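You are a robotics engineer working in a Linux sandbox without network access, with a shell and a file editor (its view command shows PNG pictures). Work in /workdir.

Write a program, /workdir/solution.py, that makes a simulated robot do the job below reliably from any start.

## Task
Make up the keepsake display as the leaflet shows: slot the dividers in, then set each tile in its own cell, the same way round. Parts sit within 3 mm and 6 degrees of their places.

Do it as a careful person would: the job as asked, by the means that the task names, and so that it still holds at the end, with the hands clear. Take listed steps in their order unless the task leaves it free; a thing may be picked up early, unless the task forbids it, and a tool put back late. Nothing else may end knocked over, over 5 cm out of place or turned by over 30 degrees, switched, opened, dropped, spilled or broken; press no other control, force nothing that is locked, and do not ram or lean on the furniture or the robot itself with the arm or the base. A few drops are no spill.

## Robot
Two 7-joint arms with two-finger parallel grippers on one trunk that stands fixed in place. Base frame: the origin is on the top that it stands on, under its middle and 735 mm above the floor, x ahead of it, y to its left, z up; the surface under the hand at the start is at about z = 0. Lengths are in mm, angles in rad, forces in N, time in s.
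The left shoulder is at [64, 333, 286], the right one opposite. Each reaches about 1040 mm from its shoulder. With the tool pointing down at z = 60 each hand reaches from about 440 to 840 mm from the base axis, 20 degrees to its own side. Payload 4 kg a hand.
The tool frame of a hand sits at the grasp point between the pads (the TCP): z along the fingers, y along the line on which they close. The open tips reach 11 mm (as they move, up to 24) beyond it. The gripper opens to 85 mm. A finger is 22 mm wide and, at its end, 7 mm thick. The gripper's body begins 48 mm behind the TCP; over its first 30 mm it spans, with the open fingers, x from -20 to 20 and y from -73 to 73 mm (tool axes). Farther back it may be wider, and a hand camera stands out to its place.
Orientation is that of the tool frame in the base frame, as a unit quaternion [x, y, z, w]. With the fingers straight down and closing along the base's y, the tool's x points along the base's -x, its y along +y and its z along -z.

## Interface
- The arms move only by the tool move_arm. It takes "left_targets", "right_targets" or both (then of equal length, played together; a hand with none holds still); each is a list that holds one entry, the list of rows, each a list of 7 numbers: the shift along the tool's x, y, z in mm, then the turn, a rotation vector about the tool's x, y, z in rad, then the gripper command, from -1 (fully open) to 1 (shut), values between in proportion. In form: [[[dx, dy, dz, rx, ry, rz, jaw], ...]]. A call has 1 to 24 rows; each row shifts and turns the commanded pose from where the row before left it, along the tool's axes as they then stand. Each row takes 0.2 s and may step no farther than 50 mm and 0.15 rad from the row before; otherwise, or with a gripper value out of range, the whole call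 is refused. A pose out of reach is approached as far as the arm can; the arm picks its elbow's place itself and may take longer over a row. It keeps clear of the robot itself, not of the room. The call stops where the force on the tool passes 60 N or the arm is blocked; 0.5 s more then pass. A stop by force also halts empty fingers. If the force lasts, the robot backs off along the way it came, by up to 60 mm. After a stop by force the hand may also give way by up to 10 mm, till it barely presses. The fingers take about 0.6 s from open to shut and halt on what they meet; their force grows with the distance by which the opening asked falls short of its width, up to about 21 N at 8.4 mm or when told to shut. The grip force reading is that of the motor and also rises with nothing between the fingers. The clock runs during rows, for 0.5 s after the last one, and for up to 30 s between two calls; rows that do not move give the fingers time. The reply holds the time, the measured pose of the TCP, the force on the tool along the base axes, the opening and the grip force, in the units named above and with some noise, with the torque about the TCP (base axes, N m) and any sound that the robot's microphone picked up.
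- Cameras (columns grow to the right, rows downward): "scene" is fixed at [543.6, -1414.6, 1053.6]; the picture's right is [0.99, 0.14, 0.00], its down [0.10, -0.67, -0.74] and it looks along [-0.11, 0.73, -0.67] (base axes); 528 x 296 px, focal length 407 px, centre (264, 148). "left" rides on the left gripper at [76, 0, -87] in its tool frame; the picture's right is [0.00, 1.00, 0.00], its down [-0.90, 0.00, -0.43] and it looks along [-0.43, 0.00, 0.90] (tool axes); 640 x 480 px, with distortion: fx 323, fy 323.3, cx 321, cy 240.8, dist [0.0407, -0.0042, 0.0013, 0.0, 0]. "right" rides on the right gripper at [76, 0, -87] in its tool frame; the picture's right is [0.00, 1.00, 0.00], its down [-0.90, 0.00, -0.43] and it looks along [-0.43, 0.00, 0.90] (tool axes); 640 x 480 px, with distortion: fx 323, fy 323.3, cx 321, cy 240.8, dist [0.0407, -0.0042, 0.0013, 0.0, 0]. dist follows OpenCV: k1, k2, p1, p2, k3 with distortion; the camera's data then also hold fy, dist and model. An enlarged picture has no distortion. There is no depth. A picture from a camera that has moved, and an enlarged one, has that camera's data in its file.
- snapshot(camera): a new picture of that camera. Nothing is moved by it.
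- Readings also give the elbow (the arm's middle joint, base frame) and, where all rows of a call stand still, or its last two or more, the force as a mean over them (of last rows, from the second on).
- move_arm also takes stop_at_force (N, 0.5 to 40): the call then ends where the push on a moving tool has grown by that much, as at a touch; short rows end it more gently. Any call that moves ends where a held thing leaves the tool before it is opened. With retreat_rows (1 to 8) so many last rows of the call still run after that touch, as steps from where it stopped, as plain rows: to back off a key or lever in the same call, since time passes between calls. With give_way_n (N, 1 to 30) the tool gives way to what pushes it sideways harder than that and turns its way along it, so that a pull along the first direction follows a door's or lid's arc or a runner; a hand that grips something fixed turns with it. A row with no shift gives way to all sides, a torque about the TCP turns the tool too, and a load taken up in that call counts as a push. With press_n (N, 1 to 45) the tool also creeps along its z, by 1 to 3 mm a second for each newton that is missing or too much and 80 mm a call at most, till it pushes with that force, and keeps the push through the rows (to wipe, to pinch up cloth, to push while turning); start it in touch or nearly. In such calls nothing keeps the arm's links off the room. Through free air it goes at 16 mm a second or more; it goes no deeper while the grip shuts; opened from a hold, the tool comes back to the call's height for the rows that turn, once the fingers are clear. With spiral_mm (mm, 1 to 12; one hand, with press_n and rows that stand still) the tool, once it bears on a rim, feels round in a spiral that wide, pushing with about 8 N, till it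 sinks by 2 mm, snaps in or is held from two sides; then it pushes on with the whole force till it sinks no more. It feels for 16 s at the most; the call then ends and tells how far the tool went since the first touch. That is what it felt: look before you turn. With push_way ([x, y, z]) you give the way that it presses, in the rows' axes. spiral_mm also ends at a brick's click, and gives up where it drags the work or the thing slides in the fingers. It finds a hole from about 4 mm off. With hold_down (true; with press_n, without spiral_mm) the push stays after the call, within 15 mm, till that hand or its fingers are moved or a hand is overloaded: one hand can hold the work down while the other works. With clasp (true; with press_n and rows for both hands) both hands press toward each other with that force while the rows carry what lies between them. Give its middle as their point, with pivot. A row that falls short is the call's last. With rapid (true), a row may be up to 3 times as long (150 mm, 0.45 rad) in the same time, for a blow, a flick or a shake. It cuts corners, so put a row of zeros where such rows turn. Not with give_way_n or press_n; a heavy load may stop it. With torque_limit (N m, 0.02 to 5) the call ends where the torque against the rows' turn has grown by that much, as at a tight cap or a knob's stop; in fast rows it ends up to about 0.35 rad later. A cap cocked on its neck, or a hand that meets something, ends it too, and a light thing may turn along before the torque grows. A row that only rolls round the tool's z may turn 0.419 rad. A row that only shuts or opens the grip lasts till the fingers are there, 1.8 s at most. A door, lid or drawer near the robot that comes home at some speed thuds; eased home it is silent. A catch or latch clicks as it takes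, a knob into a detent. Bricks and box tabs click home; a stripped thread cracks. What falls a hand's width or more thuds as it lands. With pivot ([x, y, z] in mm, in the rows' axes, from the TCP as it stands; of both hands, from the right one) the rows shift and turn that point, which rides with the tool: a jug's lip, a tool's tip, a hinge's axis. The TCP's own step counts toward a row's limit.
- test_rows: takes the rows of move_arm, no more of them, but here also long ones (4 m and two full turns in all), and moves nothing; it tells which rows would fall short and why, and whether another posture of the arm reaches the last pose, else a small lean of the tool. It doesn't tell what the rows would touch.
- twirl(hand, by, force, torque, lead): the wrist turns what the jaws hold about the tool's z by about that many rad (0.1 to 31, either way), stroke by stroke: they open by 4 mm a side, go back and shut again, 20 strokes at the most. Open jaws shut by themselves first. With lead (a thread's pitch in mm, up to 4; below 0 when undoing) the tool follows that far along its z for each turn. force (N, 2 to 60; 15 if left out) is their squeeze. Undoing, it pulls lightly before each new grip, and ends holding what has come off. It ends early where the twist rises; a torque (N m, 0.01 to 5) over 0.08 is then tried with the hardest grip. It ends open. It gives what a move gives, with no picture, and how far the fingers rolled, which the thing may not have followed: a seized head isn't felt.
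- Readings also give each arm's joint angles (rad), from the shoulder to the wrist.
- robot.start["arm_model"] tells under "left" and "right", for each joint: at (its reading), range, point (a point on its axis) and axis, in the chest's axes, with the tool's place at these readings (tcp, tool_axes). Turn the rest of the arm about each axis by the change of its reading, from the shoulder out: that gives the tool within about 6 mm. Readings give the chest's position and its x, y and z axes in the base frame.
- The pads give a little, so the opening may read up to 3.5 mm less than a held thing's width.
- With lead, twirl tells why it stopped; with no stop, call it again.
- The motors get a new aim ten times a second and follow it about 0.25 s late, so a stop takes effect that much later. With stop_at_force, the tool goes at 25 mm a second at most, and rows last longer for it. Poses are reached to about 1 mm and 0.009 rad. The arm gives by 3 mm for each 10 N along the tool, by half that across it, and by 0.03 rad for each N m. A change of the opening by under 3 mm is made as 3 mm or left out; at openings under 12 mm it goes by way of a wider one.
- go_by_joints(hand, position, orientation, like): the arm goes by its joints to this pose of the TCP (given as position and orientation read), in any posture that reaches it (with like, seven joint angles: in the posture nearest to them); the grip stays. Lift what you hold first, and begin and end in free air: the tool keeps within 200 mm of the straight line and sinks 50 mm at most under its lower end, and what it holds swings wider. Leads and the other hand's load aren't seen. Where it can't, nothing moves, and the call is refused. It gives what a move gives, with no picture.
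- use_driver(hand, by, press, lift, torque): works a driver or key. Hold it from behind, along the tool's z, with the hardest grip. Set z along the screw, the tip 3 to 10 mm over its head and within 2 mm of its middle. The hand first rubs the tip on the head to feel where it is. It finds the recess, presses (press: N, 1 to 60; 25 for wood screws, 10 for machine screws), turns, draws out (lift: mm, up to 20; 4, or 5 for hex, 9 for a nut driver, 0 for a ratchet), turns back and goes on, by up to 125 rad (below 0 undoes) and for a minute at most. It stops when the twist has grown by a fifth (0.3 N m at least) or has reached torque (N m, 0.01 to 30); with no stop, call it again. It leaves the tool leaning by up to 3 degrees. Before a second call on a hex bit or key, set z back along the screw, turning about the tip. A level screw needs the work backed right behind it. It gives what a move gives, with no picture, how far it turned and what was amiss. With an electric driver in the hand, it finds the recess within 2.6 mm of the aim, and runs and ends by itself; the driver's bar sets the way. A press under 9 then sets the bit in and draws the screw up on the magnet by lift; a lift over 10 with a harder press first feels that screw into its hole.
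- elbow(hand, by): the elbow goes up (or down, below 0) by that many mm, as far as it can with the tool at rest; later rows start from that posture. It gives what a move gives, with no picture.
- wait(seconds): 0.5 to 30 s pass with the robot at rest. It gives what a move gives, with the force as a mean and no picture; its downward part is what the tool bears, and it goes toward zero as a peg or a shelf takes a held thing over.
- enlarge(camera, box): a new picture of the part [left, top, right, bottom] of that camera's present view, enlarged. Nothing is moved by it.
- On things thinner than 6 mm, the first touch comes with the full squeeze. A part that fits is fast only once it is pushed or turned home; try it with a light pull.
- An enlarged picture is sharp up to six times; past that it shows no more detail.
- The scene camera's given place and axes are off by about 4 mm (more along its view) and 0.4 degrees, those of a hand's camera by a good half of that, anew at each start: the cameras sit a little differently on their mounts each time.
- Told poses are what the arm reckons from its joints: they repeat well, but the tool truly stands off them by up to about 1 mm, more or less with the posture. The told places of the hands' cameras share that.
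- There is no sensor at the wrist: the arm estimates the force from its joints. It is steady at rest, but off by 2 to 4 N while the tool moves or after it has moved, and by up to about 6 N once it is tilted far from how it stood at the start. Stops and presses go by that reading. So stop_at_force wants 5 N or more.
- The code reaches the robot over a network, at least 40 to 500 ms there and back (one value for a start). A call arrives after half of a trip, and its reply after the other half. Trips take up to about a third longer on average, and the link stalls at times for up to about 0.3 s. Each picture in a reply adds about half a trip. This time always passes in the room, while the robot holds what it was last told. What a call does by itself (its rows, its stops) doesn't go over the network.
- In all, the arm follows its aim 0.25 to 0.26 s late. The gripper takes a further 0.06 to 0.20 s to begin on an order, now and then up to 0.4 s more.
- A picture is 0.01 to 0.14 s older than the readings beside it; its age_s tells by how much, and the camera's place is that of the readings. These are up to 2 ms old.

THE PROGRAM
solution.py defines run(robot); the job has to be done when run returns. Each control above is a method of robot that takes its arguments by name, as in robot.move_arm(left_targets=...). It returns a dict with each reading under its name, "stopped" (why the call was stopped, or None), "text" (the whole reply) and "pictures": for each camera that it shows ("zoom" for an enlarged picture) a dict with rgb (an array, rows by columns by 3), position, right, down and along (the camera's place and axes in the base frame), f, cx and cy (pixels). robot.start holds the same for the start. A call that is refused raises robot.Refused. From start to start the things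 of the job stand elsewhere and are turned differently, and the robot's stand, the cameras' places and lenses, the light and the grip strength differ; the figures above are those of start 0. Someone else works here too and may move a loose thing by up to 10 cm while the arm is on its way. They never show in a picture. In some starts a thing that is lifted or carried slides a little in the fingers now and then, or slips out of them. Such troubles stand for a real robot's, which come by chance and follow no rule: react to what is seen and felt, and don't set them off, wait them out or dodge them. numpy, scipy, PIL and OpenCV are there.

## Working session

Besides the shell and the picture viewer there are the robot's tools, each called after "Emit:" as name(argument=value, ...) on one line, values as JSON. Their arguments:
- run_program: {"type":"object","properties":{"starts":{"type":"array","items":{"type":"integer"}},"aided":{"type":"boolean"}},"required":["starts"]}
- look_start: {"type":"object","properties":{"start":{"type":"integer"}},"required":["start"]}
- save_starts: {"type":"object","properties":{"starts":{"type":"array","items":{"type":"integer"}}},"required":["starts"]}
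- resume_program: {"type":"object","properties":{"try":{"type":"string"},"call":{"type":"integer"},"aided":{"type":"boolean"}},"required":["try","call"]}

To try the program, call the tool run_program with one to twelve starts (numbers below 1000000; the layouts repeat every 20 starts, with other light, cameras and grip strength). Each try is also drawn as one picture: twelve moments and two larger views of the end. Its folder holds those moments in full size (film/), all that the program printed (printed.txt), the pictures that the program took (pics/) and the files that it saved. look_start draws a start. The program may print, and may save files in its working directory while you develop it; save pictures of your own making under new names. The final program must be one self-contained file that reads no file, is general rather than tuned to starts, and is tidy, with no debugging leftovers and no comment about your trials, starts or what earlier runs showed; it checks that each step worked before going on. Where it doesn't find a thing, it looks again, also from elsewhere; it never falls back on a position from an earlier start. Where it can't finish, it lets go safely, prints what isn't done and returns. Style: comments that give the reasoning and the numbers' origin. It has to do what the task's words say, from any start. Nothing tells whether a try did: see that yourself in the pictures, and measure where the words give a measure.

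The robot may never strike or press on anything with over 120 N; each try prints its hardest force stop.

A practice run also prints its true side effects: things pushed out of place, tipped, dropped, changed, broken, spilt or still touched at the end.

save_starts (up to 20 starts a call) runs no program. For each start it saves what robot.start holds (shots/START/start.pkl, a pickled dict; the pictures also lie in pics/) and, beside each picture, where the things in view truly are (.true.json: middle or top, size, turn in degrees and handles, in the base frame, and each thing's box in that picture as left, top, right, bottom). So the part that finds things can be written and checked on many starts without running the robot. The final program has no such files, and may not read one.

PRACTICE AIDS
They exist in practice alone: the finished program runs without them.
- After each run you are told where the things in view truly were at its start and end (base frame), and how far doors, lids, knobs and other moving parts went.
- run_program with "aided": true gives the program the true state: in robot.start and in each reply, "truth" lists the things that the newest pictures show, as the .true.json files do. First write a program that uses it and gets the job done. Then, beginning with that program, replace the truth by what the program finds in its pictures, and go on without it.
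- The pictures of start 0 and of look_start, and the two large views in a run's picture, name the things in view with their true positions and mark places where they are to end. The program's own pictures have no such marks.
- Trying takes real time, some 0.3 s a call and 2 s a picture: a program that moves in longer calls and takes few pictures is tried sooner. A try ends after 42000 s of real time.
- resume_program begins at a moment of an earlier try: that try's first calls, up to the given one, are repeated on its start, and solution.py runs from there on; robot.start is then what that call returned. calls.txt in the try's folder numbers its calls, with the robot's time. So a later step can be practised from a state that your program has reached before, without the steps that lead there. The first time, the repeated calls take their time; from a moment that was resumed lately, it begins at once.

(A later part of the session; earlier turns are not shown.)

```bash
cd /workdir && cat src/a_head.py src/b_kin.py src/c_arm.py
```

```text
"""Make up the keepsake display."""
import numpy as np
import cv2
from scipy.spatial.transform import Rotation

UP = np.array([0.0, 0.0, 1.0])


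# ---------------------------------------------------------------- poses (4 x 4 matrices, mm and rad)

def pose(place=(0, 0, 0), turn=(0, 0, 0)):
    """A pose from a place and a rotation vector or matrix."""
    T = np.eye(4)
    turn = np.asarray(turn, float)
    T[:3, :3] = turn if turn.ndim == 2 else cv2.Rodrigues(turn)[0]
    T[:3, 3] = place
    return T


def inv(T):
    return pose(-T[:3, :3].T @ T[:3, 3], T[:3, :3].T)


def apply(T, points):
    return np.asarray(points, float) @ T[:3, :3].T + T[:3, 3]


def rotvec(T):
    return Rotation.from_matrix(T[:3, :3]).as_rotvec()


def yaw_of(T):
    return np.arctan2(T[1, 0] - T[0, 1], T[0, 0] + T[1, 1])


def tilt_of(T):
    return np.arccos(np.clip(abs(T[2, 2]), 0, 1))


def flat(x, y, z, yaw):
    return pose((x, y, z), (0, 0, yaw))


def shifted(T, shift):
    return pose(shift) @ T


def at_height(T, z):
    return shifted(T, (0, 0, z - T[2, 3]))


def wrap(angle):
    return (angle + np.pi) % (2 * np.pi) - np.pi


def unit(v):
    v = np.asarray(v, float)
    return v / np.linalg.norm(v, axis=-1, keepdims=True)


def gap(A, B):
    """Distance and angle between two poses."""
    return np.linalg.norm(A[:3, 3] - B[:3, 3]), np.linalg.norm(rotvec(inv(A) @ B))


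FINGERS_DOWN = pose(turn=np.diag([-1.0, 1.0, -1.0]))


def downward(x, y, z, yaw, lean=0.0):
    """Tool pose with the fingers down; the camera then looks towards the heading `yaw`."""
    return flat(x, y, z, yaw) @ FINGERS_DOWN @ pose(turn=(0, lean, 0))


# ---------------------------------------------------------------- the arm's kinematics

class Chain:
    """The joint model that the robot gives. It is good to 6 mm, so it only serves to plan."""

    def __init__(self, start, side):
        model = start['arm_model'][side]
        chest = pose(start['chest position'], np.array(start['chest axes'], float).T)
        self.at = np.array(model['at'])
        self.limits = np.array(model['range'])
        self.points = apply(chest, model['point'])
        self.axes = unit(np.array(model['axis']) @ chest[:3, :3].T)
        self.tool = chest @ pose(model['tcp'], Rotation.from_matrix(np.array(model['tool_axes']).T).as_matrix())
        self.shoulder = np.array([*self.points[0, :2], self.points[1, 2]])

    def forward(self, joints):
        """Tool pose and its Jacobian."""
        R, t = np.eye(3), np.zeros(3)
        axes, points = np.empty((7, 3)), np.empty((7, 3))
        for i, change in enumerate(joints - self.at):
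            axes[i], points[i] = R @ self.axes[i], R @ self.points[i] + t
            R = R @ cv2.Rodrigues(self.axes[i] * change)[0]
            t = points[i] - R @ self.points[i]
        T = pose(t, R) @ self.tool
        return T, np.vstack([np.cross(axes, T[:3, 3] - points).T, axes.T])

    def solve(self, T):
        """Joint angles with the elbow up (third joint at 0), or None if the pose is out of reach."""
        wrist = T[:3, 3] - WRIST_TO_TCP * T[:3, 2] - self.shoulder
        reach = np.linalg.norm(wrist)
        if not 200 < reach < UPPER_ARM + FOREARM - 2:
            return None
        bend = np.arccos((reach ** 2 - UPPER_ARM ** 2 - FOREARM ** 2) / (2 * UPPER_ARM * FOREARM))
        lift = np.arccos(wrist[2] / reach) - np.arctan2(FOREARM * np.sin(bend), UPPER_ARM + FOREARM * np.cos(bend))
        q = np.array([np.arctan2(wrist[1], wrist[0]) * np.sign(self.axes[0, 2]), lift, 0, bend,
                      0, max(np.pi - lift - bend, 0.3), 0])
        S, J = self.forward(q)
        q[6] = wrap(yaw_of(T @ inv(S))) * np.sign(J[5, 6])
        free = [0, 1, 3, 4, 5, 6]
        for _ in range(20):
            S, J = self.forward(q)
            miss = np.r_[T[:3, 3] - S[:3, 3], cv2.Rodrigues(T[:3, :3] @ S[:3, :3].T)[0].ravel()]
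            if np.abs(miss[:3]).max() < 1 and np.abs(miss[3:]).max() < 0.005:
                return wrap(q)
            step = np.linalg.lstsq(J[:, free], miss, rcond=None)[0]
            q[free] += step * min(1, 0.5 / np.abs(step).max())
        return None

    def strain(self, T):
        """0 for an easy pose, growing as a joint nears a stop or a singular posture; inf out of reach."""
        q = self.solve(T)
        if q is None:
            return np.inf
        # For each danger: the room that is left, and the room from which on it is of no concern.
        room = np.array([(self.limits[3, 1] - q[3] - 0.02, 0.15), (q[3] - 0.25, 0.45),
                         (self.limits[6, 1] - abs(q[6]) - 0.15, 0.5), (q[5] - 0.15, 0.3),
                         (self.limits[5, 1] - q[5] - 0.1, 0.3), (1.3 - abs(q[4]), 0.8)])
        if room[:, 0].min() < 0:
            return np.inf
        return float((np.clip(1 - room[:, 0] / room[:, 1], 0, 1) ** 2).sum())


# Link lengths: the distances between the joints' points in robot.start["arm_model"].
UPPER_ARM, FOREARM, WRIST_TO_TCP = 420.8, 314.3, 309.5


# ---------------------------------------------------------------- moving a hand

class Trouble(Exception):
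    """A step went wrong in a way that its caller has to mend."""


class Hand:
    """One arm: keeps its commanded and measured pose and turns target poses into rows."""

    def __init__(self, robot, side):
        self.robot, self.side = robot, side
        self.chain = Chain(robot.start, side)
        self.jaw = -1.0
        self.read(robot.start)
        self.aim = self.now.copy()
        self.lens = robot.start['pictures'][side]
        self.camera = inv(self.now) @ told_camera(self.lens)    # as told, in the tool's frame
        self.mount = np.eye(4)                                  # its true seat, in its told frame

    def read(self, reply):
        get = lambda name: reply[f'{self.side}_{name}']
        self.now = pose(get('position'), Rotation.from_quat(get('orientation')).as_matrix())
        self.joints = np.array(get('joint angles'), float)
        self.force = np.array(get('contact_force'), float)
        self.opening = float(get('opening'))
        self.stopped = reply['stopped']
        self.text = reply['text']

    def spin_to(self, start, goal):
        """The turn about the vertical from start to goal, the way round that the last joint allows."""
        spin = wrap(yaw_of(goal @ inv(start)))
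        a, b = self.chain.solve(start), self.chain.solve(goal)
        if a is None or b is None:
            return spin
        sense = np.sign(self.chain.forward(a)[1][5, 6])
        roll = a[6] if start is not self.aim else self.joints[6] + wrap(a[6] - self.joints[6])
        by_joint = sense * (b[6] - roll) + np.sign(self.chain.axes[0, 2]) * (b[0] - a[0])
        return by_joint + wrap(spin - by_joint)

    def path(self, goals, step):
        """Poses from the present aim through the goals, each within a row's limits of the one before.

        The tool goes round the shoulder, and its lean changes apart from its spin, so that
        the wrist stays in reach on the way if it is in reach at both ends.
        """
        poses, start = [], self.aim
        for goal in goals:
            first, last = self.polar(start), self.polar(goal)
            change = last - first
            change[1], change[3] = wrap(change[1]), wrap(change[3])
            if abs(change[3]) > 0.1:
                change[3] += 2 * np.pi * round((self.spin_to(start, goal) - change[3]) / (2 * np.pi))
            length = np.linalg.norm([change[0], change[1] * max(first[0], last[0]), change[2]])
            turn = np.hypot(change[3], np.linalg.norm(change[4:]))
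            count = int(np.ceil(max(length / step, turn / 0.14, 1e-6)))
            for part in np.arange(1, count + 1) / count:
                radius, bearing, z, yaw, *lean = first + part * change
                x, y = self.chain.shoulder[:2] + radius * np.array([np.cos(bearing), np.sin(bearing)])
                poses.append(pose((x, y, z), (*lean, 0)) @ downward(0, 0, 0, yaw))
            start = goal
        return poses

    def polar(self, T):
        """A pose as radius, bearing and height round the shoulder, spin, and lean about the base's x and y."""
        x, y = T[:2, 3] - self.chain.shoulder[:2]
        axis = np.cross(-UP, T[:3, 2])
        lean = axis / np.sinc(np.arccos(np.clip(-T[2, 2], -1, 1)) / np.pi)
        yaw = yaw_of(pose(turn=-lean) @ T @ FINGERS_DOWN)
        return np.array([np.hypot(x, y), np.arctan2(y, x), T[2, 3], yaw, lean[0], lean[1]])

    def send(self, rows, **options):
        self.read(self.robot.move_arm(**{f'{self.side}_targets': [rows]}, **options))

    def move(self, *goals, step=45.0, opening=None, **options):
        """Go through the goals. True if the hand got there unhindered."""
        if opening is not None:
            self.jaw = float(np.clip(1 - opening / 42.5, -1, 1))
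        poses = self.path(goals, step)
        for first in range(0, len(poses), 24):
            rows = []
            for T in poses[first:first + 24]:
                change = inv(self.aim) @ T
                rows.append([*map(float, change[:3, 3]), *map(float, rotvec(change)), self.jaw])
                self.aim = T
            self.send(rows, **options)
            far, turned = gap(self.aim, self.now)
            if self.stopped or far > 4 or turned > 0.04:
                self.aim = self.now.copy()      # after a stop, rows go on from where the hand is
                return False
        return True

    def can_reach(self, T, opening):
        """Close to its own base the arm may be in its own way; only the robot can tell."""
        return True

    def set_jaws(self, opening):
        self.jaw = float(np.clip(1 - opening / 42.5, -1, 1))
        self.send([[0, 0, 0, 0, 0, 0, self.jaw]] * 2)

    def picture(self, points=None, margin=15.0):
        """A view from this hand's camera: the whole of it, or enlarged round the given points."""
        if points is None:
            shot = self.robot.snapshot(camera=self.side)['pictures'][self.side]
        else:
            local = apply(inv(self.now @ self.camera @ self.mount), points)
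            depth = np.maximum(local[:, 2:], 20)
            pixels = local[:, :2] / depth * self.lens['f'] + (self.lens['cx'], self.lens['cy'])
            size = np.array(self.lens['rgb'].shape[1::-1])
            pad = margin * self.lens['f'] / depth
            low, high = np.clip((pixels - pad).min(0), 0, size), np.clip((pixels + pad).max(0), 0, size)
            half = size / 2 * np.clip(((high - low) / size).max(), 1 / 5, 1)
            middle = np.clip((low + high) / 2, half, size - half)
            box = [int(round(v)) for v in (*(middle - half), *(middle + half))]
            shot = self.robot.enlarge(camera=self.side, box=box)['pictures']['zoom']
        view = View(shot, self.mount)
        # The camera's axes are told more finely than the tool's quaternion, so they refine the reading.
        self.now = pose(self.now[:3, 3], (view.told @ inv(self.camera))[:3, :3])
        view.blockers = [s.placed(self.now, 1.2) for s in finger_solids(self.opening)]
        return view

    def swing(self, T):
        """Go by the joints, which also brings the elbow back up. Only for high in free air."""
        joints = self.chain.solve(T)
        if joints is None:
            return False
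        try:
            self.read(self.robot.go_by_joints(
                hand=self.side, position=T[:3, 3].tolist(), like=joints.tolist(),
                orientation=Rotation.from_matrix(T[:3, :3]).as_quat().tolist()))
        except self.robot.Refused:
            return False
        arrived = gap(T, self.now)[0] < 4 and not self.stopped
        self.aim = T.copy() if arrived else self.now.copy()
        return arrived


def told_camera(picture):
    axes = np.array([picture['right'], picture['down'], picture['along']], float).T
    return pose(picture['position'], Rotation.from_matrix(axes).as_matrix())
```

```bash
cd /workdir && cat src/d_vis.py src/e_kit.py
```

```text
# ---------------------------------------------------------------- pictures and shapes

GAMMA = 2.2


class View:
    """A picture and the pose of the camera that took it."""

    def __init__(self, picture, mount=np.eye(4)):
        self.image = picture['rgb'].astype(np.float32)
        self.light = 255 * (self.image / 255) ** np.float32(GAMMA)
        self.told = told_camera(picture)
        self.pose = self.told @ mount
        self.focal = np.array([picture['f'], picture.get('fy', picture['f'])])
        self.centre = np.array([picture['cx'], picture['cy']])
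        self.lens = np.array(picture.get('dist', np.zeros(5)), float)
        self.blockers = []          # solids, in the base frame, that hide what lies behind them

    @property
    def eye(self):
        return self.pose[:3, 3]

    def project(self, points):
        local = (points - self.eye) @ self.pose[:3, :3]
        xy = np.clip(local[..., :2] / np.maximum(local[..., 2:], 1e-3), -2, 2)
        if self.lens.any():
            k1, k2, p1, p2, k3 = self.lens
            x, y = xy[..., 0], xy[..., 1]
            r2 = x * x + y * y
            grow = 1 + r2 * (k1 + r2 * (k2 + r2 * k3))
            xy = np.stack([x * grow + 2 * p1 * x * y + p2 * (r2 + 2 * x * x),
                           y * grow + 2 * p2 * x * y + p1 * (r2 + 2 * y * y)], -1)
        return xy * self.focal + self.centre

    def shows(self, points, border=3):
        pixels = self.project(points)
        seen = ((pixels > border) & (pixels < np.array(self.image.shape[1::-1]) - 1 - border)).all(-1)
        for solid in self.blockers:
            seen &= ~solid.hides(points, self.eye)
        return seen

    def colours(self, points, linear=False):
        """The picture's colour at each point of a (rows, columns, 3) array of points."""
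        pixels = self.project(points).astype(np.float32)
        return cv2.remap(self.light if linear else self.image, pixels, None, cv2.INTER_LINEAR, borderMode=cv2.BORDER_REPLICATE)

    def pixel_size(self, point):
        """Width in mm of a pixel at this point."""
        return abs((point - self.eye) @ self.pose[:3, 2]) / self.focal[0]


class Solid:
    """A convex body: the points x with normals @ x <= offsets."""

    def __init__(self, normals, offsets):
        self.normals, self.offsets = np.array(normals, float), np.array(offsets, float)

    @classmethod
    def prism(cls, outline, bottom, top):
        ways = np.arange(16) * np.pi / 8
        sides = np.c_[np.cos(ways), np.sin(ways), 0 * ways]
        return cls([*sides, UP, -UP], [*(np.asarray(outline) @ sides[:, :2].T).max(0), top, -bottom])

    @classmethod
    def box(cls, low, high):
        return cls([*np.eye(3), *-np.eye(3)], [*high, *-np.array(low, float)])

    def placed(self, T, grow=0.0):
        normals = self.normals @ T[:3, :3].T
        return Solid(normals, self.offsets + normals @ T[:3, 3] + grow)

    def holds(self, points):
        return (points @ self.normals.T <= self.offsets).all(-1)

    def hides(self, points, eye):
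        """Whether the line from each point to the eye passes through the body."""
        room = self.offsets - points @ self.normals.T
        rate = (eye - points) @ self.normals.T
        reached = room / np.where(np.abs(rate) < 1e-9, 1e-9, rate)
        enters = np.where(rate < 0, reached, 0).max(-1)
        leaves = np.where(rate >= 0, reached, 1).min(-1)
        return np.maximum(enters, 0) < np.minimum(leaves, 1)


class Shape:
    """What a camera can see of a thing: points along its edges and painted lines, and its bodies."""

    def __init__(self, spacing):
        self.spacing = spacing
        self.points, self.ways, self.faces = np.zeros((0, 3)), np.zeros((0, 3)), np.zeros((0, 2, 3))
        self.painted, self.tags = np.zeros(0, bool), np.zeros(0, int)
        self.bodies = []        # (solid, tags of the edges that it can hide)

    def edge(self, a, b, face, other_face, tag, painted=False, count=None):
        a, b = np.array(a, float), np.array(b, float)
        count = count or max(1, round(np.linalg.norm(b - a) / self.spacing))
        part = (np.arange(count)[:, None] + 0.5) / count
        self.points = np.vstack([self.points, a + part * (b - a)])
        self.ways = np.vstack([self.ways, np.tile(unit(b - a), (count, 1))])
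        self.faces = np.vstack([self.faces, np.tile([face, other_face], (count, 1, 1))])
        self.painted = np.r_[self.painted, [painted] * count]
        self.tags = np.r_[self.tags, [tag] * count]

    def loop(self, outline, z, tag, face=UP, painted=False):
        """The edges of a level outline that runs anticlockwise. With face None, they are a wall's foot."""
        corners = np.c_[outline, np.full(len(outline), z)]
        for a, b in zip(corners, np.roll(corners, -1, 0)):
            side = unit(np.cross(b - a, UP))
            self.edge(a, b, side if face is None else face, side if face is None else face, tag, painted)

    def visible(self, T, view):
        eye = apply(inv(T), view.eye)
        seen = (np.einsum('nkj,nj->nk', self.faces, unit(eye - self.points)).max(1) > 0.12)
        for solid, tags in self.bodies:
            seen &= ~(np.isin(self.tags, tags) & solid.hides(self.points, eye))
        return seen & view.shows(apply(T, self.points))


def rectangle(width, depth):
    return np.array([(-1, -1), (1, -1), (1, 1), (-1, 1)]) * (width / 2, depth / 2)


def circle(radius, corners=24):
    angles = np.arange(corners) * 2 * np.pi / corners
    return radius / np.cos(np.pi / corners) * np.c_[np.cos(angles), np.sin(angles)]


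# ---------------------------------------------------------------- fitting a shape to pictures

class Marks:
    """For each visible point of a shape: how far across its edge the picture shows likely edges (mm)."""

    KEPT = 4

    def __init__(self, shape, T, view, reach):
        self.index = np.flatnonzero(shape.visible(T, view))
        points = apply(T, shape.points[self.index])
        ways = shape.ways[self.index] @ T[:3, :3].T
        self.across = unit(np.cross(ways, points - view.eye))
        self.by_thing = np.c_[self.across, np.cross(points - T[:3, 3], self.across)]
        self.by_camera = -np.c_[self.across, np.cross(points - view.eye, self.across)]
        self.offsets = self.strengths = np.zeros((len(points), self.KEPT))
        if not len(points):
            return
        pixel = view.pixel_size(points.mean(0))
        pitch = max(0.7 * pixel, reach / 40)
        steps = pitch * np.arange(-int(reach / pitch) - 6, int(reach / pitch) + 7)
        lines = points[:, None] + steps[:, None] * self.across[:, None]
        along = np.linspace(-0.4, 0.4, 5) * shape.spacing
        profile = sum(view.colours(lines + s * ways[:, None], True) for s in along) / len(along)
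        # Contrast is judged against the brightness nearby, so that dim pictures and shade count alike.
        level = np.sqrt(cv2.blur(profile.mean(2), (9, 1)) + 10)
        smooth = cv2.GaussianBlur(profile, (7, 1), 1.2)
        width = max(2, round(0.7 / pitch))
        plain = cv2.morphologyEx(smooth, cv2.MORPH_OPEN, np.ones((1, 2 * width + 1), np.uint8))   # less thin pale lines
        response = np.linalg.norm(np.roll(plain, -1, 1) - np.roll(plain, 1, 1), axis=2)
        painted = shape.painted[self.index]
        if painted.any():
            pale = smooth[painted].min(2)
            response[painted] = 1.5 * (pale - (np.roll(pale, width, 1) + np.roll(pale, -width, 1)) / 2)
        response /= level
        before, after = np.roll(response, 1, 1), np.roll(response, -1, 1)
        peaks = np.where((response > before) & (response >= after) & (np.abs(steps) <= reach), response, 0)
        best = np.argsort(-peaks, 1)[:, :self.KEPT]
        take = lambda values: np.take_along_axis(values, best, 1)
        bend = np.minimum(take(before + after - 2 * response), -1e-6)
        self.offsets = steps[best] + pitch * np.clip(0.5 * take(before - after) / bend, -0.5, 0.5)
        height = np.maximum(take(peaks), 0)
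        self.strengths = height ** 2 / (height ** 2 + np.maximum(0.5, 0.25 * height[:, :1]) ** 2)

    def match(self, moved, width):
        """For each point, shifted across by `moved`: the miss to its best mark and that mark's weight."""
        miss = self.offsets - moved[:, None]
        weight = self.strengths * np.exp(-0.5 * (miss / width) ** 2)
        best = weight.argmax(1)[:, None]
        return np.take_along_axis(miss, best, 1)[:, 0], np.take_along_axis(weight, best, 1)[:, 0]


def nudged(T, change):
    """T shifted by change[:3] and turned about its own origin by change[3:], both in the base's axes."""
    return pose(T[:3, 3] + change[:3], cv2.Rodrigues(np.asarray(change[3:], float))[0] @ T[:3, :3])


def polish(shape, T, views, spread, widths=(0.8, 0.5, 0.3)):
    """Least-squares fit to the nearest edges. `spread` says how far each of the six freedoms may go.

    Returns the pose and the share of the visible edges that the pictures bear out.
    """
    total, support = np.zeros(6), 0.0
    for width in widths:
        marks = [Marks(shape, T, view, 3 * width + 0.5) for view in views]
        change = np.zeros(6)
        for _ in range(4):
            A = np.diag(1.0 / np.square(spread))
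            b = -A @ (total + change)
            weights = []
            for m, view in zip(marks, views):
                own = max(width, 0.6 * view.pixel_size(T[:3, 3]))
                miss, weight = m.match(m.by_thing @ change, own)
                weights.append(weight)
                A += (m.by_thing.T * weight) @ m.by_thing / own ** 2
                b += (m.by_thing.T * weight) @ miss / own ** 2
            change += np.linalg.solve(A, b)
        T, total = nudged(T, change), total + change
        weights = np.concatenate(weights)
        support = weights.sum() / (len(weights) + 5)
    return T, support


DRAWS = np.random.default_rng(0).standard_normal((6, 300, 6))


def search(shape, T, views, spread, reach):
    """The pose near T whose edges agree best with the pictures, by ever narrower random draws."""
    marks = [Marks(shape, T, view, reach) for view in views]
    lever = np.vstack([m.by_thing for m in marks]).astype(np.float32)
    if len(lever) < 8:
        return T, 0.0
    offsets = np.vstack([m.offsets for m in marks]).astype(np.float32)
    strengths = np.vstack([m.strengths for m in marks]).astype(np.float32)
    least = max(0.5, views[0].pixel_size(T[:3, 3]))
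    mean, root = np.zeros(6), np.diag(spread)
    for draws, width in zip(DRAWS, np.geomspace(max(reach / 4, least), least, len(DRAWS))):
        changes = np.vstack([mean, mean + draws @ root.T])
        miss = (offsets - (changes.astype(np.float32) @ lever.T)[:, :, None]) / np.float32(width)
        score = (strengths / (1 + miss * miss)).max(2).mean(1) - 0.004 * ((changes / spread) ** 2).sum(1)
        best = changes[np.argsort(-score)[:25]]
        mean = best[:10].mean(0)
        root = np.linalg.cholesky(1.5 * np.cov(best.T) + np.diag(np.square(spread)) * 0.004)
    return nudged(T, mean), score.max()


def fit(shape, T, views, spread, reach):
    T, _ = search(shape, T, views, spread, reach)
    return polish(shape, T, views, spread)


def freedom(shift, rise, tilt, turn):
    return np.array([shift, shift, rise, tilt, tilt, turn], float)


def fit_with_mount(shape, T, views, mount, spread):
    """Fit a thing at rest and the camera's true seat on the hand to views from several sides."""
    # The cameras sit off by some 2.5 mm and 0.25 degrees; the arm adds about 0.3 mm to each view.
    size = 12 + 3 * len(views)
    prior = np.r_[spread, [3] * 3, [0.005] * 3, [0.3] * (size - 12)] ** -2.0
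    total = np.zeros(size)
    for width in (2.0, 1.2, 0.8, 0.5, 0.3):
        found = []
        for i, view in enumerate(views):
            view.pose = shifted(view.told @ mount, total[12 + 3 * i:15 + 3 * i])
            m = Marks(shape, T, view, 3 * width + 0.5)
            J = np.zeros((len(m.index), size))
            J[:, :6] = m.by_thing
            J[:, 6:12] = m.by_camera @ np.kron(np.eye(2), view.pose[:3, :3])
            J[:, 12 + 3 * i:15 + 3 * i] = m.by_camera[:, :3]
            found.append((m, J))
        change = np.zeros(size)
        for _ in range(5):
            A, b, shares = np.diag(prior), -prior * (total + change), []
            for m, J in found:
                miss, weight = m.match(J @ change, width)
                A += (J.T * weight) @ J / width ** 2
                b += (J.T * weight) @ miss / width ** 2
                shares.append(weight.sum() / (len(weight) + 5))
            change += np.linalg.solve(A, b)
        T, mount, total = nudged(T, change[:6]), mount @ pose(change[6:9], change[9:12]), total + change
    return T, mount, min(shares)


# ---------------------------------------------------------------- the kit
# All sizes are those of the parts themselves, taken off close pictures of them (mm).

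FRAME_HALF, INSIDE_HALF = np.array([102.0, 87.0]), np.array([93.0, 78.0])
FRAME_HEIGHT, FRAME_DEPTH, MAT_HEIGHT = 29.0, 24.0, 9.0
SLOT_X, SLOT_Y = 39.0, 30.0     # the slots' distances from the middle; the dividers' notches match them
PLATE = 10.0                    # thickness of a tile's plate
X_AXIS, Y_AXIS = np.eye(3)[:2]
RIM, FOOT, LINE, TOP, STEM = range(5)   # tags of edges


def spans(half, gaps, clear):
    """The stretches of -half..half that keep `clear` away from each of the gaps."""
    ends = [-half, *[g + s * clear for g in sorted(gaps) for s in (-1, 1)], half]
    return list(zip(ends[::2], ends[1::2]))


def frame_shape():
    """Origin in the middle of the rim's top, x along the long side, the name plate towards -y."""
    shape = Shape(4.0)
    for side in (-1, 1):
        for out, along, slot, i in ((X_AXIS, Y_AXIS, SLOT_Y, 0), (Y_AXIS, X_AXIS, SLOT_X, 1)):
            stretches = spans(INSIDE_HALF[1 - i] - 2, (-slot, slot), 5)
            if i == 1 and side < 0:
                stretches = [stretches[0], stretches[2]]    # the name plate lies between these
            for a, b in stretches:
                # The pale rim looks 0.2 mm broader than it is beside the dark inner wall.
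                for distance in (FRAME_HALF[i] - 0.1, INSIDE_HALF[i] - 0.2):
                    shape.edge(side * distance * out + a * along, side * distance * out + b * along, UP, UP, RIM)
    return shape


def frame_walls():
    return [Solid.box((*low, -FRAME_HEIGHT), (*high, 0)).placed(flat(0, 0, 0, yaw)) for yaw in (0, np.pi)
            for low, high in (((INSIDE_HALF[0], -FRAME_HALF[1]), FRAME_HALF),
                              ((-FRAME_HALF[0], INSIDE_HALF[1]), FRAME_HALF))]


class Divider:
    """Origin in the middle of the top edge, x along it. It is the same from either end."""

    THICK, HEIGHT = 4.0, 24.0
    turns = (0.0, np.pi)

    def __init__(self, name, length, notch, notched_on_top, seat):
        self.name, self.seat, self.length = name, seat, length
        self.pose = None
        self.depth = self.HEIGHT                                    # from the origin down to the underside
        self.grips = [(np.pi / 2, self.THICK, 0.0)]
        self.tip_height = -14.0                                     # the pads cover 14 of the 24 mm
        half, t, h = length / 2, self.THICK / 2, self.HEIGHT
        self.solids = [Solid.box((-half, -t, -h), (half, t, 0))]
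        self.corners = np.array([(x, y, z) for x in (-half, half) for y in (-t, t) for z in (-h, 0)])
        shape = self.shape = Shape(3.0)
        notches = (-notch, notch)
        mouth, floor = (0, -12.2) if notched_on_top else (-h, -11.8)
        for side in (-1, 1):
            y, face = side * t, side * Y_AXIS
            for a, b in spans(half - 1, notches if notched_on_top else (), 4.5):
                shape.edge((a, y, 0), (b, y, 0), UP, face, RIM)
            for a, b in spans(half - 1, () if notched_on_top else notches, 4.5):
                shape.edge((a, y, -h), (b, y, -h), -UP, face, FOOT)
            for end in (-1, 1):
                shape.edge((end * half, y, -1), (end * half, y, 1 - h), face, end * X_AXIS, STEM, count=10)
            for x in notches:
                for wall in (-2.25, 2.25):
                    shape.edge((x + wall, y, mouth + np.sign(floor - mouth) * 4), (x + wall, y, floor),
                               face, face, STEM, count=3)
        for end in (-1, 1):
            # The ends are short, yet they alone fix the divider's place along itself: so, several points.
            shape.edge((end * half, -0.6, 0), (end * half, 0.6, 0), UP, end * X_AXIS, TOP, count=5)
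            for x in notches if notched_on_top else ():
                shape.edge((x + end * 3.7, -0.6, 0), (x + end * 3.7, 0.6, 0), UP, UP, TOP, count=2)


class Tile:
    """Origin in the middle of the plate's top, y towards the head of its keepsake."""

    def __init__(self, name, size, outline, height, grips, upright):
        self.name, self.size, self.outline, self.height = name, np.array(size, float), np.array(outline, float), height
        self.pose = self.seat = None
        self.turns = (0.0,) if upright else (0.0, np.pi)
        self.depth = PLATE
        self.grips = grips      # heading of the jaws' line, the keepsake's width along it, and its middle
        self.tip_height = height - 16.0
        plate = rectangle(*size)
        self.solids = [Solid.box((*plate[0], -PLATE), (*plate[2], 0)), Solid.prism(outline, 0, height)]
        self.corners = np.vstack([np.c_[plate, [z] * 4] for z in (-PLATE, 0)]
                                 + [np.c_[outline, [height] * len(outline)]])
        self.shape = Shape(2.5)
        self.shape.loop(plate, 0, RIM)
        self.shape.loop(plate, -PLATE, FOOT, face=None)
        self.shape.bodies.append((self.solids[1].placed(np.eye(4), 0.7), [RIM, FOOT, LINE]))

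    def lined(self):
        self.shape.loop(rectangle(*self.size * 0.9 + (-0.2, 0.15)), 0, LINE, painted=True)
        return self

    def topped(self, outline, height=None):
        self.shape.loop(np.array(outline, float), height or self.height, TOP)
        return self


def all_round(width):
    return [(heading, width, 0.0) for heading in np.arange(8) * np.pi / 8]


def make_kit():
    """The dividers and tiles in the leaflet's order, each with its seat in the frame's axes."""
    dividers = [Divider('long divider', 192, SLOT_X, True, flat(0, y, 0, 0)) for y in (SLOT_Y, -SLOT_Y)]
    dividers += [Divider('short divider', 162, SLOT_Y, False, flat(x, 0, 0, np.pi / 2)) for x in (-SLOT_X, SLOT_X)]

    points = np.pi / 2 + np.arange(10) * np.pi / 5
    star = np.c_[np.cos(points), np.sin(points)] * np.tile([15.0, 8.4], 5)[:, None]
    house = [(-11, -14), (11, -14), (11, 3), (0, 15), (-11, 3)]
    lobe = [(11.5, -1.3), (13.3, 1.7), (13.7, 4.3), (13.2, 7), (11.5, 9.6), (9, 11.2), (6.2, 11.6), (3.5, 11)]
    heart = [(0, -13), *lobe, (0, 8.5), *[(-x, y) for x, y in lobe[::-1]]]
    across, along = 0.0, np.pi / 2
    rows = [
        [Tile('cotton reel', (50, 44), circle(12), 28, all_round(24), False).lined().topped(circle(12)),
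         Tile('house', (72, 44), house, 24, [(across, 22, 0), (along, 29, 0.5)], True).lined().topped(house),
         Tile('thimble', (50, 44), circle(9.5), 26, all_round(18), False).lined()],
        # A star is held by one point against the two opposite ones, a heart by its point against its lobes.
        [Tile('star', (50, 54), star, 24, [(a, 27.1, 1.4) for a in points[::2]], True).lined().topped(star),
         Tile('photo', (72, 54), rectangle(46, 34), 24, [(along, 34, 0), (across, 46, 0)], True)
         .topped(rectangle(42, 30)).topped(rectangle(45.5, 33.6)),
         Tile('heart', (50, 54), heart, 24, [(along, 24.6, -0.7), (across, 27.4, 0)], True).topped(heart)],
        [Tile('rose', (50, 44), circle(14), 23, all_round(26), False).lined(),
         Tile('toy block', (72, 44), rectangle(24, 24), 24, [(across, 24, 0), (along, 24, 0)], False).lined()
         .topped(rectangle(18, 18)).topped(circle(4.8, 12)),
         Tile('cork', (50, 44), circle(12), 29, all_round(24), False).lined()]]
    # Each cell is 2 mm larger than its tile, and the dividers between them are 4 mm thick.
    for row, y in zip(rows, (55, 0, -55)):
        for tile, x in zip(row, (-67, 0, 67)):
            tile.seat = flat(x, y, PLATE - FRAME_DEPTH, 0)
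    return dividers, [tile for row in rows for tile in row]


def tip_reach(opening):
    """How far the finger tips stand beyond the TCP. They swing on links of 57 mm: 11 mm open, 24 mm shut."""
    return 23.6 - 57.0 + np.sqrt(57.0 ** 2 - (opening / 2 - 6.5) ** 2)


def finger_solids(opening):
    """Pads, the links behind them and the knuckles, in the tool's frame."""
    inner, tip = opening / 2, tip_reach(opening)
    one = [Solid.box((-11, inner, tip - 38), (11, inner + 7.5, tip)),
           Solid.box((-8, inner + 4, tip - 50), (8, inner + 15, tip - 16)),
           Solid.box((-14, inner + 1, tip - 80), (14, inner + 24, tip - 36)),
           Solid.box((-20, min(inner, 20), -90), (20, 78, tip - 52))]
    return [s.placed(flat(0, 0, 0, yaw)) for s in one for yaw in (0, np.pi)] + [Solid.box((-38, -45, -300), (22, 45, -46))]
```

```bash
cd /workdir && cat src/g_plan.py src/h_job.py
```

```text
# ---------------------------------------------------------------- choosing poses

def hand_balls(opening):
    """Balls (centre, radius) that stand for the hand, in the tool's frame."""
    inner, tip = opening / 2, tip_reach(opening)
    finger = [(x, inner + 4, tip - z, 4) for x in (-7, 0, 7) for z in (4, 12)]
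    finger += [(0, inner + 8, tip - 24, 8), (0, inner + 12, tip - 48, 15), (0, 48, -62, 24)]
    balls = [(x, side * y, z, r) for x, y, z, r in finger for side in (-1, 1)]
    balls += [(0, 0, -90, 45), (84, 0, -102, 34), (45, 0, -125, 30), (0, 0, -170, 48), (45, 0, -190, 42),
              (0, 0, -250, 52), (0, 0, -315, 60)]
    return np.array(balls, float)


def clearance(T, opening, solids):
    """The least room between the hand at T and these solids."""
    balls = hand_balls(opening)
    centres = apply(T, balls[:, :3])
    return min(((centres @ s.normals.T - s.offsets).max(1) - balls[:, 3]).min() for s in solids)


def crowding(room, wanted):
    """A cost for having less room than wanted; inf for a touch."""
    return np.inf if room < 0.5 else 2.0 * max(0.0, 1 - room / wanted) ** 2


class Grip:
    """A way to take a part: the tool's pose in the part's frame, and what it takes to get there."""

    PAD_MIDDLE = 8.0        # the pads' patch of touch lies about this far behind the tips

    def __init__(self, part, heading, width, middle, flip, lean, roll):
        self.width = width
        self.opening = min(width + 16 + 30 * abs(roll), 85.0)
        x, y = middle * np.cos(heading), middle * np.sin(heading)
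        touch = downward(x, y, part.tip_height + self.PAD_MIDDLE, heading - np.pi / 2 + flip, lean)
        back = pose((0, 0, self.PAD_MIDDLE - tip_reach(width)))
        self.tool = touch @ back
        # A tile that is taken askew about the tool's x is set straight by the closing pads.
        self.askew = touch @ pose(turn=(roll, 0, 0)) @ back


def grips_of(part):
    """All grips on a part with what speaks against each, the plainest first."""
    is_tile = isinstance(part, Tile)
    leans = np.radians([0, -5, 5, -10, 10, -15, 15] + [-20, 20, -26, 26] * is_tile)
    rolls = np.radians([0, -8, 8, -16, 16] if is_tile else [0])
    options = []
    for rank, (heading, width, middle) in enumerate(part.grips):
        # Jaws square to the plate leave the fingers most room in the cell; of two grips, the first is the surer.
        odd = 0.15 * abs(np.sin(2 * heading)) + 0.2 * rank * (len(part.grips) == 2)
        options += [(odd + (lean / 0.35) ** 2 + abs(roll) / 0.2, heading, width, middle, flip, lean, roll)
                    for flip in (0, np.pi) for lean in leans for roll in rolls]
    for cost, *how in sorted(options):
        yield cost, Grip(part, *how)


def best_grip(hand, part, targets, solids, limit=8.0):
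    """The cheapest grip with which this hand takes the part and brings it to one of the targets."""
    best = (limit, None, None)
    for cost, grip in grips_of(part):
        if cost >= best[0]:
            break
        pick = part.pose @ grip.askew
        cost += hand.chain.strain(pick)
        if cost >= best[0]:
            continue
        cost += crowding(clearance(pick, grip.opening, solids), 6.0) + hand.chain.strain(shifted(pick, (0, 0, 60))) / 2
        for target in targets:
            if cost >= best[0]:
                break
            total = cost + hand.chain.strain(target @ grip.tool)
            if total < best[0] and hand.can_reach(pick, grip.opening):
                best = (total, grip, target)
    return best


# ---------------------------------------------------------------- the job

OPEN = 85.0
TALLEST = 50.0      # no loose part stands higher over the table
PARKED = {'left': (280, np.radians(-40), 340), 'right': (400, np.radians(-50), 320)}


class Job:
    def __init__(self, robot):
        self.left, self.right = Hand(robot, 'left'), Hand(robot, 'right')
        self.dividers, self.tiles = make_kit()
        self.frame_shape = frame_shape()
        self.frame = None
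        self.leaflet = None
        self.seated = []

    def other(self, hand):
        return self.left if hand is self.right else self.right

    def solids(self, but=None):
        """Everything known that a hand has to keep off."""
        found = [Solid([UP], [0.0])]
        if self.frame is not None:
            found += [wall.placed(self.frame) for wall in frame_walls()]
        if self.leaflet is not None:
            found.append(self.leaflet)
        for part in self.dividers + self.tiles:
            if part is not but and part.pose is not None:
                found += [solid.placed(part.pose) for solid in part.solids]
        return found

    # ------------------------------------------------------------ getting about

    def travel(self, hand, goal, load=None, opening=None):
        """Up, across and down to the goal, low but over everything. `load`: a held thing's corners, tool frame."""
        self.make_way(hand)
        balls = hand_balls(hand.opening)
        lowest = balls[:, :3] if load is None else np.vstack([balls[:, :3], load])
        way = hand.path([at_height(goal, hand.aim[2, 3])], 45.0)
        needed = TALLEST + 14 + max(T[2, 3] - apply(T, lowest)[:, 2].min() for T in [hand.aim, *way])
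        while self.leaflet is not None and needed < 330 and min(
                clearance(at_height(T, needed), OPEN, [self.leaflet]) for T in way[:-1] or way) < 5:
            needed += 30
        goals = [at_height(hand.aim, needed)] if hand.aim[2, 3] < needed - 1 else []
        goals += [at_height(goal, needed)] if goal[2, 3] < needed - 1 else []
        if not hand.move(*goals, goal, opening=opening):
            raise Trouble(f'the {hand.side} hand did not arrive ({hand.stopped})')

    def make_way(self, hand):
        pass

    def park(self, hand):
        radius, bearing, z = PARKED[hand.side]
        x, y = hand.chain.shoulder[:2] + radius * np.array([np.cos(bearing), np.sin(bearing)])
        goal = downward(x, y, z, bearing + np.pi)
        hand.move(at_height(hand.aim, max(hand.aim[2, 3], 200)), opening=OPEN)
        if not hand.swing(goal):
            self.travel(hand, goal)

    def viewpoint(self, hand, point, height=175.0, avoid_yaws=()):
        """A tool pose from which the hand's camera sees this point from above, clear of the fingers."""
        best, solids = (np.inf, None), self.solids()
        options = [(abs(lean) * 2 + (off - 55) / 150, yaw, off, lean) for yaw in np.arange(12) * np.pi / 6
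                   for off in (55, 100, 145) for lean in (0, -0.25, 0.25)]
        for cost, yaw, off, lean in sorted(options):
            if cost >= best[0]:
                break
            if abs(np.arctan2(off, height) + lean - 0.35) > 0.42 or any(abs(wrap(yaw - y)) < 1.0 for y in avoid_yaws):
                continue
            T = downward(0, 0, 0, yaw, lean)
            eye = point + (-off * np.cos(yaw), -off * np.sin(yaw), height)
            T = shifted(T, eye - apply(T, hand.camera[:3, 3]))
            cost += hand.chain.strain(T) + 0.1 * abs(wrap(yaw_of(T @ inv(hand.aim))))
            if cost < best[0]:
                cost += crowding(clearance(T, OPEN, solids), 25.0)
            if cost < best[0] and hand.can_reach(T, OPEN):
                best = (cost, T)
        if best[1] is None:
            raise Trouble(f'the {hand.side} hand cannot look at {np.round(point)}')
        return best[1]

    # ------------------------------------------------------------ the frame and the cameras

    def calibrate(self, hand):
        """Look at the frame from three sides: that gives both its pose and the camera's true seat."""
        views, yaws = [], []
        for _ in range(3):
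            T = self.viewpoint(hand, self.frame[:3, 3], 200.0, yaws)
            yaws.append(hand.polar(T)[3])
            self.travel(hand, T)
            views.append(hand.picture(apply(self.frame, np.c_[rectangle(*2 * FRAME_HALF), [0] * 4]), 8))
        guess, _ = fit(self.frame_shape, self.frame, views[:1], freedom(6, 0.1, 0.001, 0.03), 12)
        hand.frame, hand.mount, support = fit_with_mount(self.frame_shape, guess, views, hand.mount,
                                                         freedom(8, 0.3, 0.002, 0.05))
        if support < 0.6:
            raise Trouble('the frame could not be measured')

    # ------------------------------------------------------------ taking a part

    def targets(self, hand, part):
        return [hand.frame @ part.seat @ flat(0, 0, 0, turn) for turn in part.turns]

    def look_at(self, hand, part, margin=20.0):
        view = hand.picture(apply(part.pose, part.corners), margin)
        view.blockers += [s.placed(o.pose, 0.5) for o in self.tiles if o is not part and o.pose is not None
                          for s in o.solids[1:]]
        return view

    def take(self, hand, part):
        """Measure the part, take it and lift it off. Returns its pose in the tool's frame."""
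        is_tile = isinstance(part, Tile)
        self.rough(part)
        self.travel(hand, self.viewpoint(hand, part.pose[:3, 3]), opening=OPEN)
        first = self.look_at(hand, part)
        spread = freedom(3, 2, 0.08, 0.05) if is_tile else freedom(3, 0.5, 0.002, 0.03)
        part.pose, support = fit(part.shape, part.pose, [first], spread, 7)
        if support < 0.5:
            raise Trouble(f'the {part.name} is not where it was seen')
        solids = self.solids(part) + [part.solids[0].placed(part.pose)] * is_tile
        _, grip, _ = best_grip(hand, part, self.targets(hand, part), solids)
        if grip is None:
            raise Trouble(f'the {part.name} is out of reach')
        self.travel(hand, part.pose @ grip.askew @ pose((0, 0, -45)))
        second = self.look_at(hand, part)
        seen, support = fit(part.shape, part.pose, [second], spread / 2, 4)
        if support < 0.5 or gap(seen, part.pose)[0] > 3:
            raise Trouble(f'the {part.name} has moved')
        part.pose, _ = polish(part.shape, seen, [first, second], spread)
        pick = part.pose @ grip.askew
        hand.set_jaws(grip.opening)
        if not hand.move(pick @ pose((0, 0, -22))) or not hand.move(pick, step=4.0, stop_at_force=8):
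            hand.move(hand.aim @ pose((0, 0, -40)))
            raise Trouble(f'the fingers met something on the way to the {part.name}')
        hand.set_jaws(0)
        if not grip.width - 6 < hand.opening < grip.width + 5:
            hand.set_jaws(grip.opening)
            hand.move(hand.aim @ pose((0, 0, -40)))
            raise Trouble(f'the {part.name} is not between the fingers')
        held = inv(hand.now) @ part.pose
        # The pads centre the part between them and set it square to them.
        expected = inv(grip.tool)
        held = pose((held[0, 3], expected[1, 3], held[2, 3]), expected[:3, :3])
        hand.move(shifted(hand.aim, (0, 0, 16)), step=6.0)
        return held

    # ------------------------------------------------------------ putting it in

    def watch(self, helper, hand, target):
        """Bring the idle hand's camera to where it sees a divider's side as it hangs over the frame."""
        point = target[:3, 3] + (0, 0, 10)
        busy = np.vstack([np.linspace(hand.chain.shoulder, point + (0, 0, 420), 8),
                          np.linspace(point + (0, 0, 420), point + (0, 0, 50), 8)])
        best = (np.inf, None)
        for bearing in yaw_of(target) + np.radians([50, 70, 90, 110, 130, 230, 250, 270, 290, 310]):
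            for spin in np.arange(8) * np.pi / 4:
                eye = point + (250 * np.cos(bearing), 250 * np.sin(bearing), 270)
                T = aimed(helper, eye, point, bearing + np.pi + spin)
                centres = apply(T, hand_balls(OPEN)[:, :3])
                room = np.linalg.norm(centres[:, None] - busy, axis=2).min()
                cost = (helper.chain.strain(T) + crowding(room - 130, 80) + tilt_of(T) ** 2
                        + crowding(clearance(T, OPEN, self.solids()), 40) + np.cos(bearing - yaw_of(target)) ** 2)
                if cost < best[0]:
                    best = (cost, T)
        if best[1] is None or not helper.swing(best[1]):
            raise Trouble('no place to watch the divider from')

    def sight(self, hand, part, held, target, first):
        """Measure the held part and the frame in the same pictures. Returns the part in the tool, and the frame."""
        is_tile = isinstance(part, Tile)
        guess = hand.now @ held
        view = hand.picture(apply(guess, part.corners), 28 if is_tile else 12)
        guess = hand.now @ held
        views = [view]
        body = [s.placed(guess, 2.0 + 2 * first) for s in part.solids]
        frame, _ = self.see_frame(view, hand.frame, body)
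        if not is_tile:
            helper = self.other(hand)
            side = helper.picture(np.vstack([apply(guess, part.corners), apply(target, part.corners)]), 25)
            side.blockers += view.blockers
            seen, support = self.see_frame(side, helper.frame, body, 1.5)
            # The two arms' errors differ; the frame, which both see, ties the side view to this hand.
            side.pose = frame @ inv(seen) @ side.pose
            views.append(side)
        if is_tile:
            spread = freedom(2.5, 2.5, 0.08, 0.06) if first else freedom(1, 1, 0.03, 0.02)
        else:
            spread = freedom(2.5, 2.5, 0.03, 0.012) if first else freedom(1, 1, 0.01, 0.006)
        seen, support = fit(part.shape, guess, views, spread, 7 if first else 3)
        if support < 0.5:
            raise Trouble(f'the {part.name} cannot be seen in the fingers')
        return inv(hand.now) @ seen, frame

    def see_frame(self, view, frame, hiding, doubt=0.4):
        kept = view.blockers
        view.blockers = kept + hiding + [s.placed(t.pose, 1.0) for t in self.seated if isinstance(t, Tile)
                                         for s in t.solids[1:]]
        found = polish(self.frame_shape, frame, [view], freedom(doubt, doubt / 2, 0.001, doubt / 200))
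        view.blockers = kept
        return found

    def insert(self, hand, part, held):
        is_tile = isinstance(part, Tile)
        grip_opening = hand.opening
        turn = min(part.turns, key=lambda a: hand.chain.strain(hand.frame @ part.seat @ flat(0, 0, 0, a) @ inv(held)))
        seat = part.seat @ flat(0, 0, 0, turn)
        rim = part.depth - seat[2, 3]       # how high over its seat the part is when its underside meets the rim
        frame = hand.frame
        over = lambda height: shifted(frame @ seat, (0, 0, height)) @ inv(held)
        self.travel(hand, over(rim + 14), apply(held, part.corners))
        part.pose = None
        if not is_tile:
            self.watch(self.other(hand), hand, frame @ seat)
        held, frame = self.sight(hand, part, held, frame @ seat, True)
        for attempt in range(6):
            self.line_up(hand, over(rim + 3), apply(held, part.corners))
            before = held
            held, frame = self.sight(hand, part, held, frame @ seat, False)
            bias = self.line_up(hand, over(rim + 2), apply(held, part.corners))
            if hand.move(bias @ over(rim - 5), step=1.4, stop_at_force=6):
                before = held
                held, _ = self.sight(hand, part, held, frame @ seat, False)
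                if np.abs(apply(held, part.corners) - apply(before, part.corners)).max() < 1.5:
                    break
            hand.move(shifted(hand.aim, (0, 0, 10)), step=5.0)
            held, frame = self.sight(hand, part, held, frame @ seat, True)
        else:
            raise Trouble(f'the {part.name} does not go in')
        release = grip_opening + 8
        stop = -0.5
        if is_tile:
            walls = [w.placed(frame) for w in frame_walls()]
            walls += [s.placed(d.pose) for d in self.dividers for s in d.solids]
            while clearance(over(stop), release, walls) < 1.5 and stop < rim - 6:
                stop += 1
        hand.move(bias @ over(stop), step=3.0, stop_at_force=8 if is_tile else 20)
        part.pose = hand.now @ held
        hand.set_jaws(release)
        hand.move(hand.aim @ pose((0, 0, -20)), step=8.0)
        hand.move(shifted(hand.aim, (0, 0, 35)), opening=OPEN)
        view = self.look_at(hand, part, 25)
        view.blockers += [w.placed(frame, -0.6) for w in frame_walls()]
        view.blockers += [s.placed(d.pose, 0.3) for d in self.seated if isinstance(d, Divider) for s in d.solids]
        part.pose, support = fit(part.shape, frame @ seat, [view], freedom(1, 2, 0.03, 0.02), 4)
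        self.report(part, frame @ seat, support)
        part.pose = frame @ seat
        self.seated.append(part)

    def line_up(self, hand, goal, corners):
        """Bring the tool to the goal more finely than one move does. Returns the offset that aims need."""
        bias = np.eye(4)
        hand.move(goal, step=6.0)
        for _ in range(3):
            miss = (apply(hand.now, corners) - apply(goal, corners))[:, :2]
            if np.abs(miss).max() < 0.5:
                break
            change = goal @ inv(hand.now)
            shift = (goal[:3, 3] - hand.now[:3, 3]) * (1, 1, 0)
            bias = pose(0.6 * shift) @ bias
            # The arm passes over changes of aim under a millimetre, so the hand bobs up and comes anew.
            hand.move(bias @ shifted(goal, (0, 0, 3)), bias @ goal)
        return bias

    def run(self):
        self.begin()
        for part in self.dividers + self.tiles:
            hand = self.left if part.name == 'long divider' else self.right
            for attempt in range(3):
                try:
                    held = self.take(hand, part)
                    self.insert(hand, part, held)
                    break
                except Trouble as trouble:
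                    print('Trouble:', trouble)
                    if hand.jaw == 1:
                        return
            if isinstance(part, Divider):
                self.park(self.other(hand))
                if part is self.dividers[1]:
                    self.park(hand)
        self.park(self.right)


def aimed(hand, eye, point, heading):
    """The tool pose that has its camera at `eye` and the point in the clear upper part of its picture."""
    T = downward(0, 0, 0, heading)
    sight = (T @ hand.camera)[:3, :3] @ unit((0, -0.15, 1))
    wanted = unit(point - eye)
    T = pose(turn=unit(np.cross(sight, wanted)) * np.arccos(np.clip(sight @ wanted, -1, 1))) @ T
    return shifted(T, eye - apply(T, hand.camera[:3, 3]))


def run(robot):
    Job(robot).run()
```

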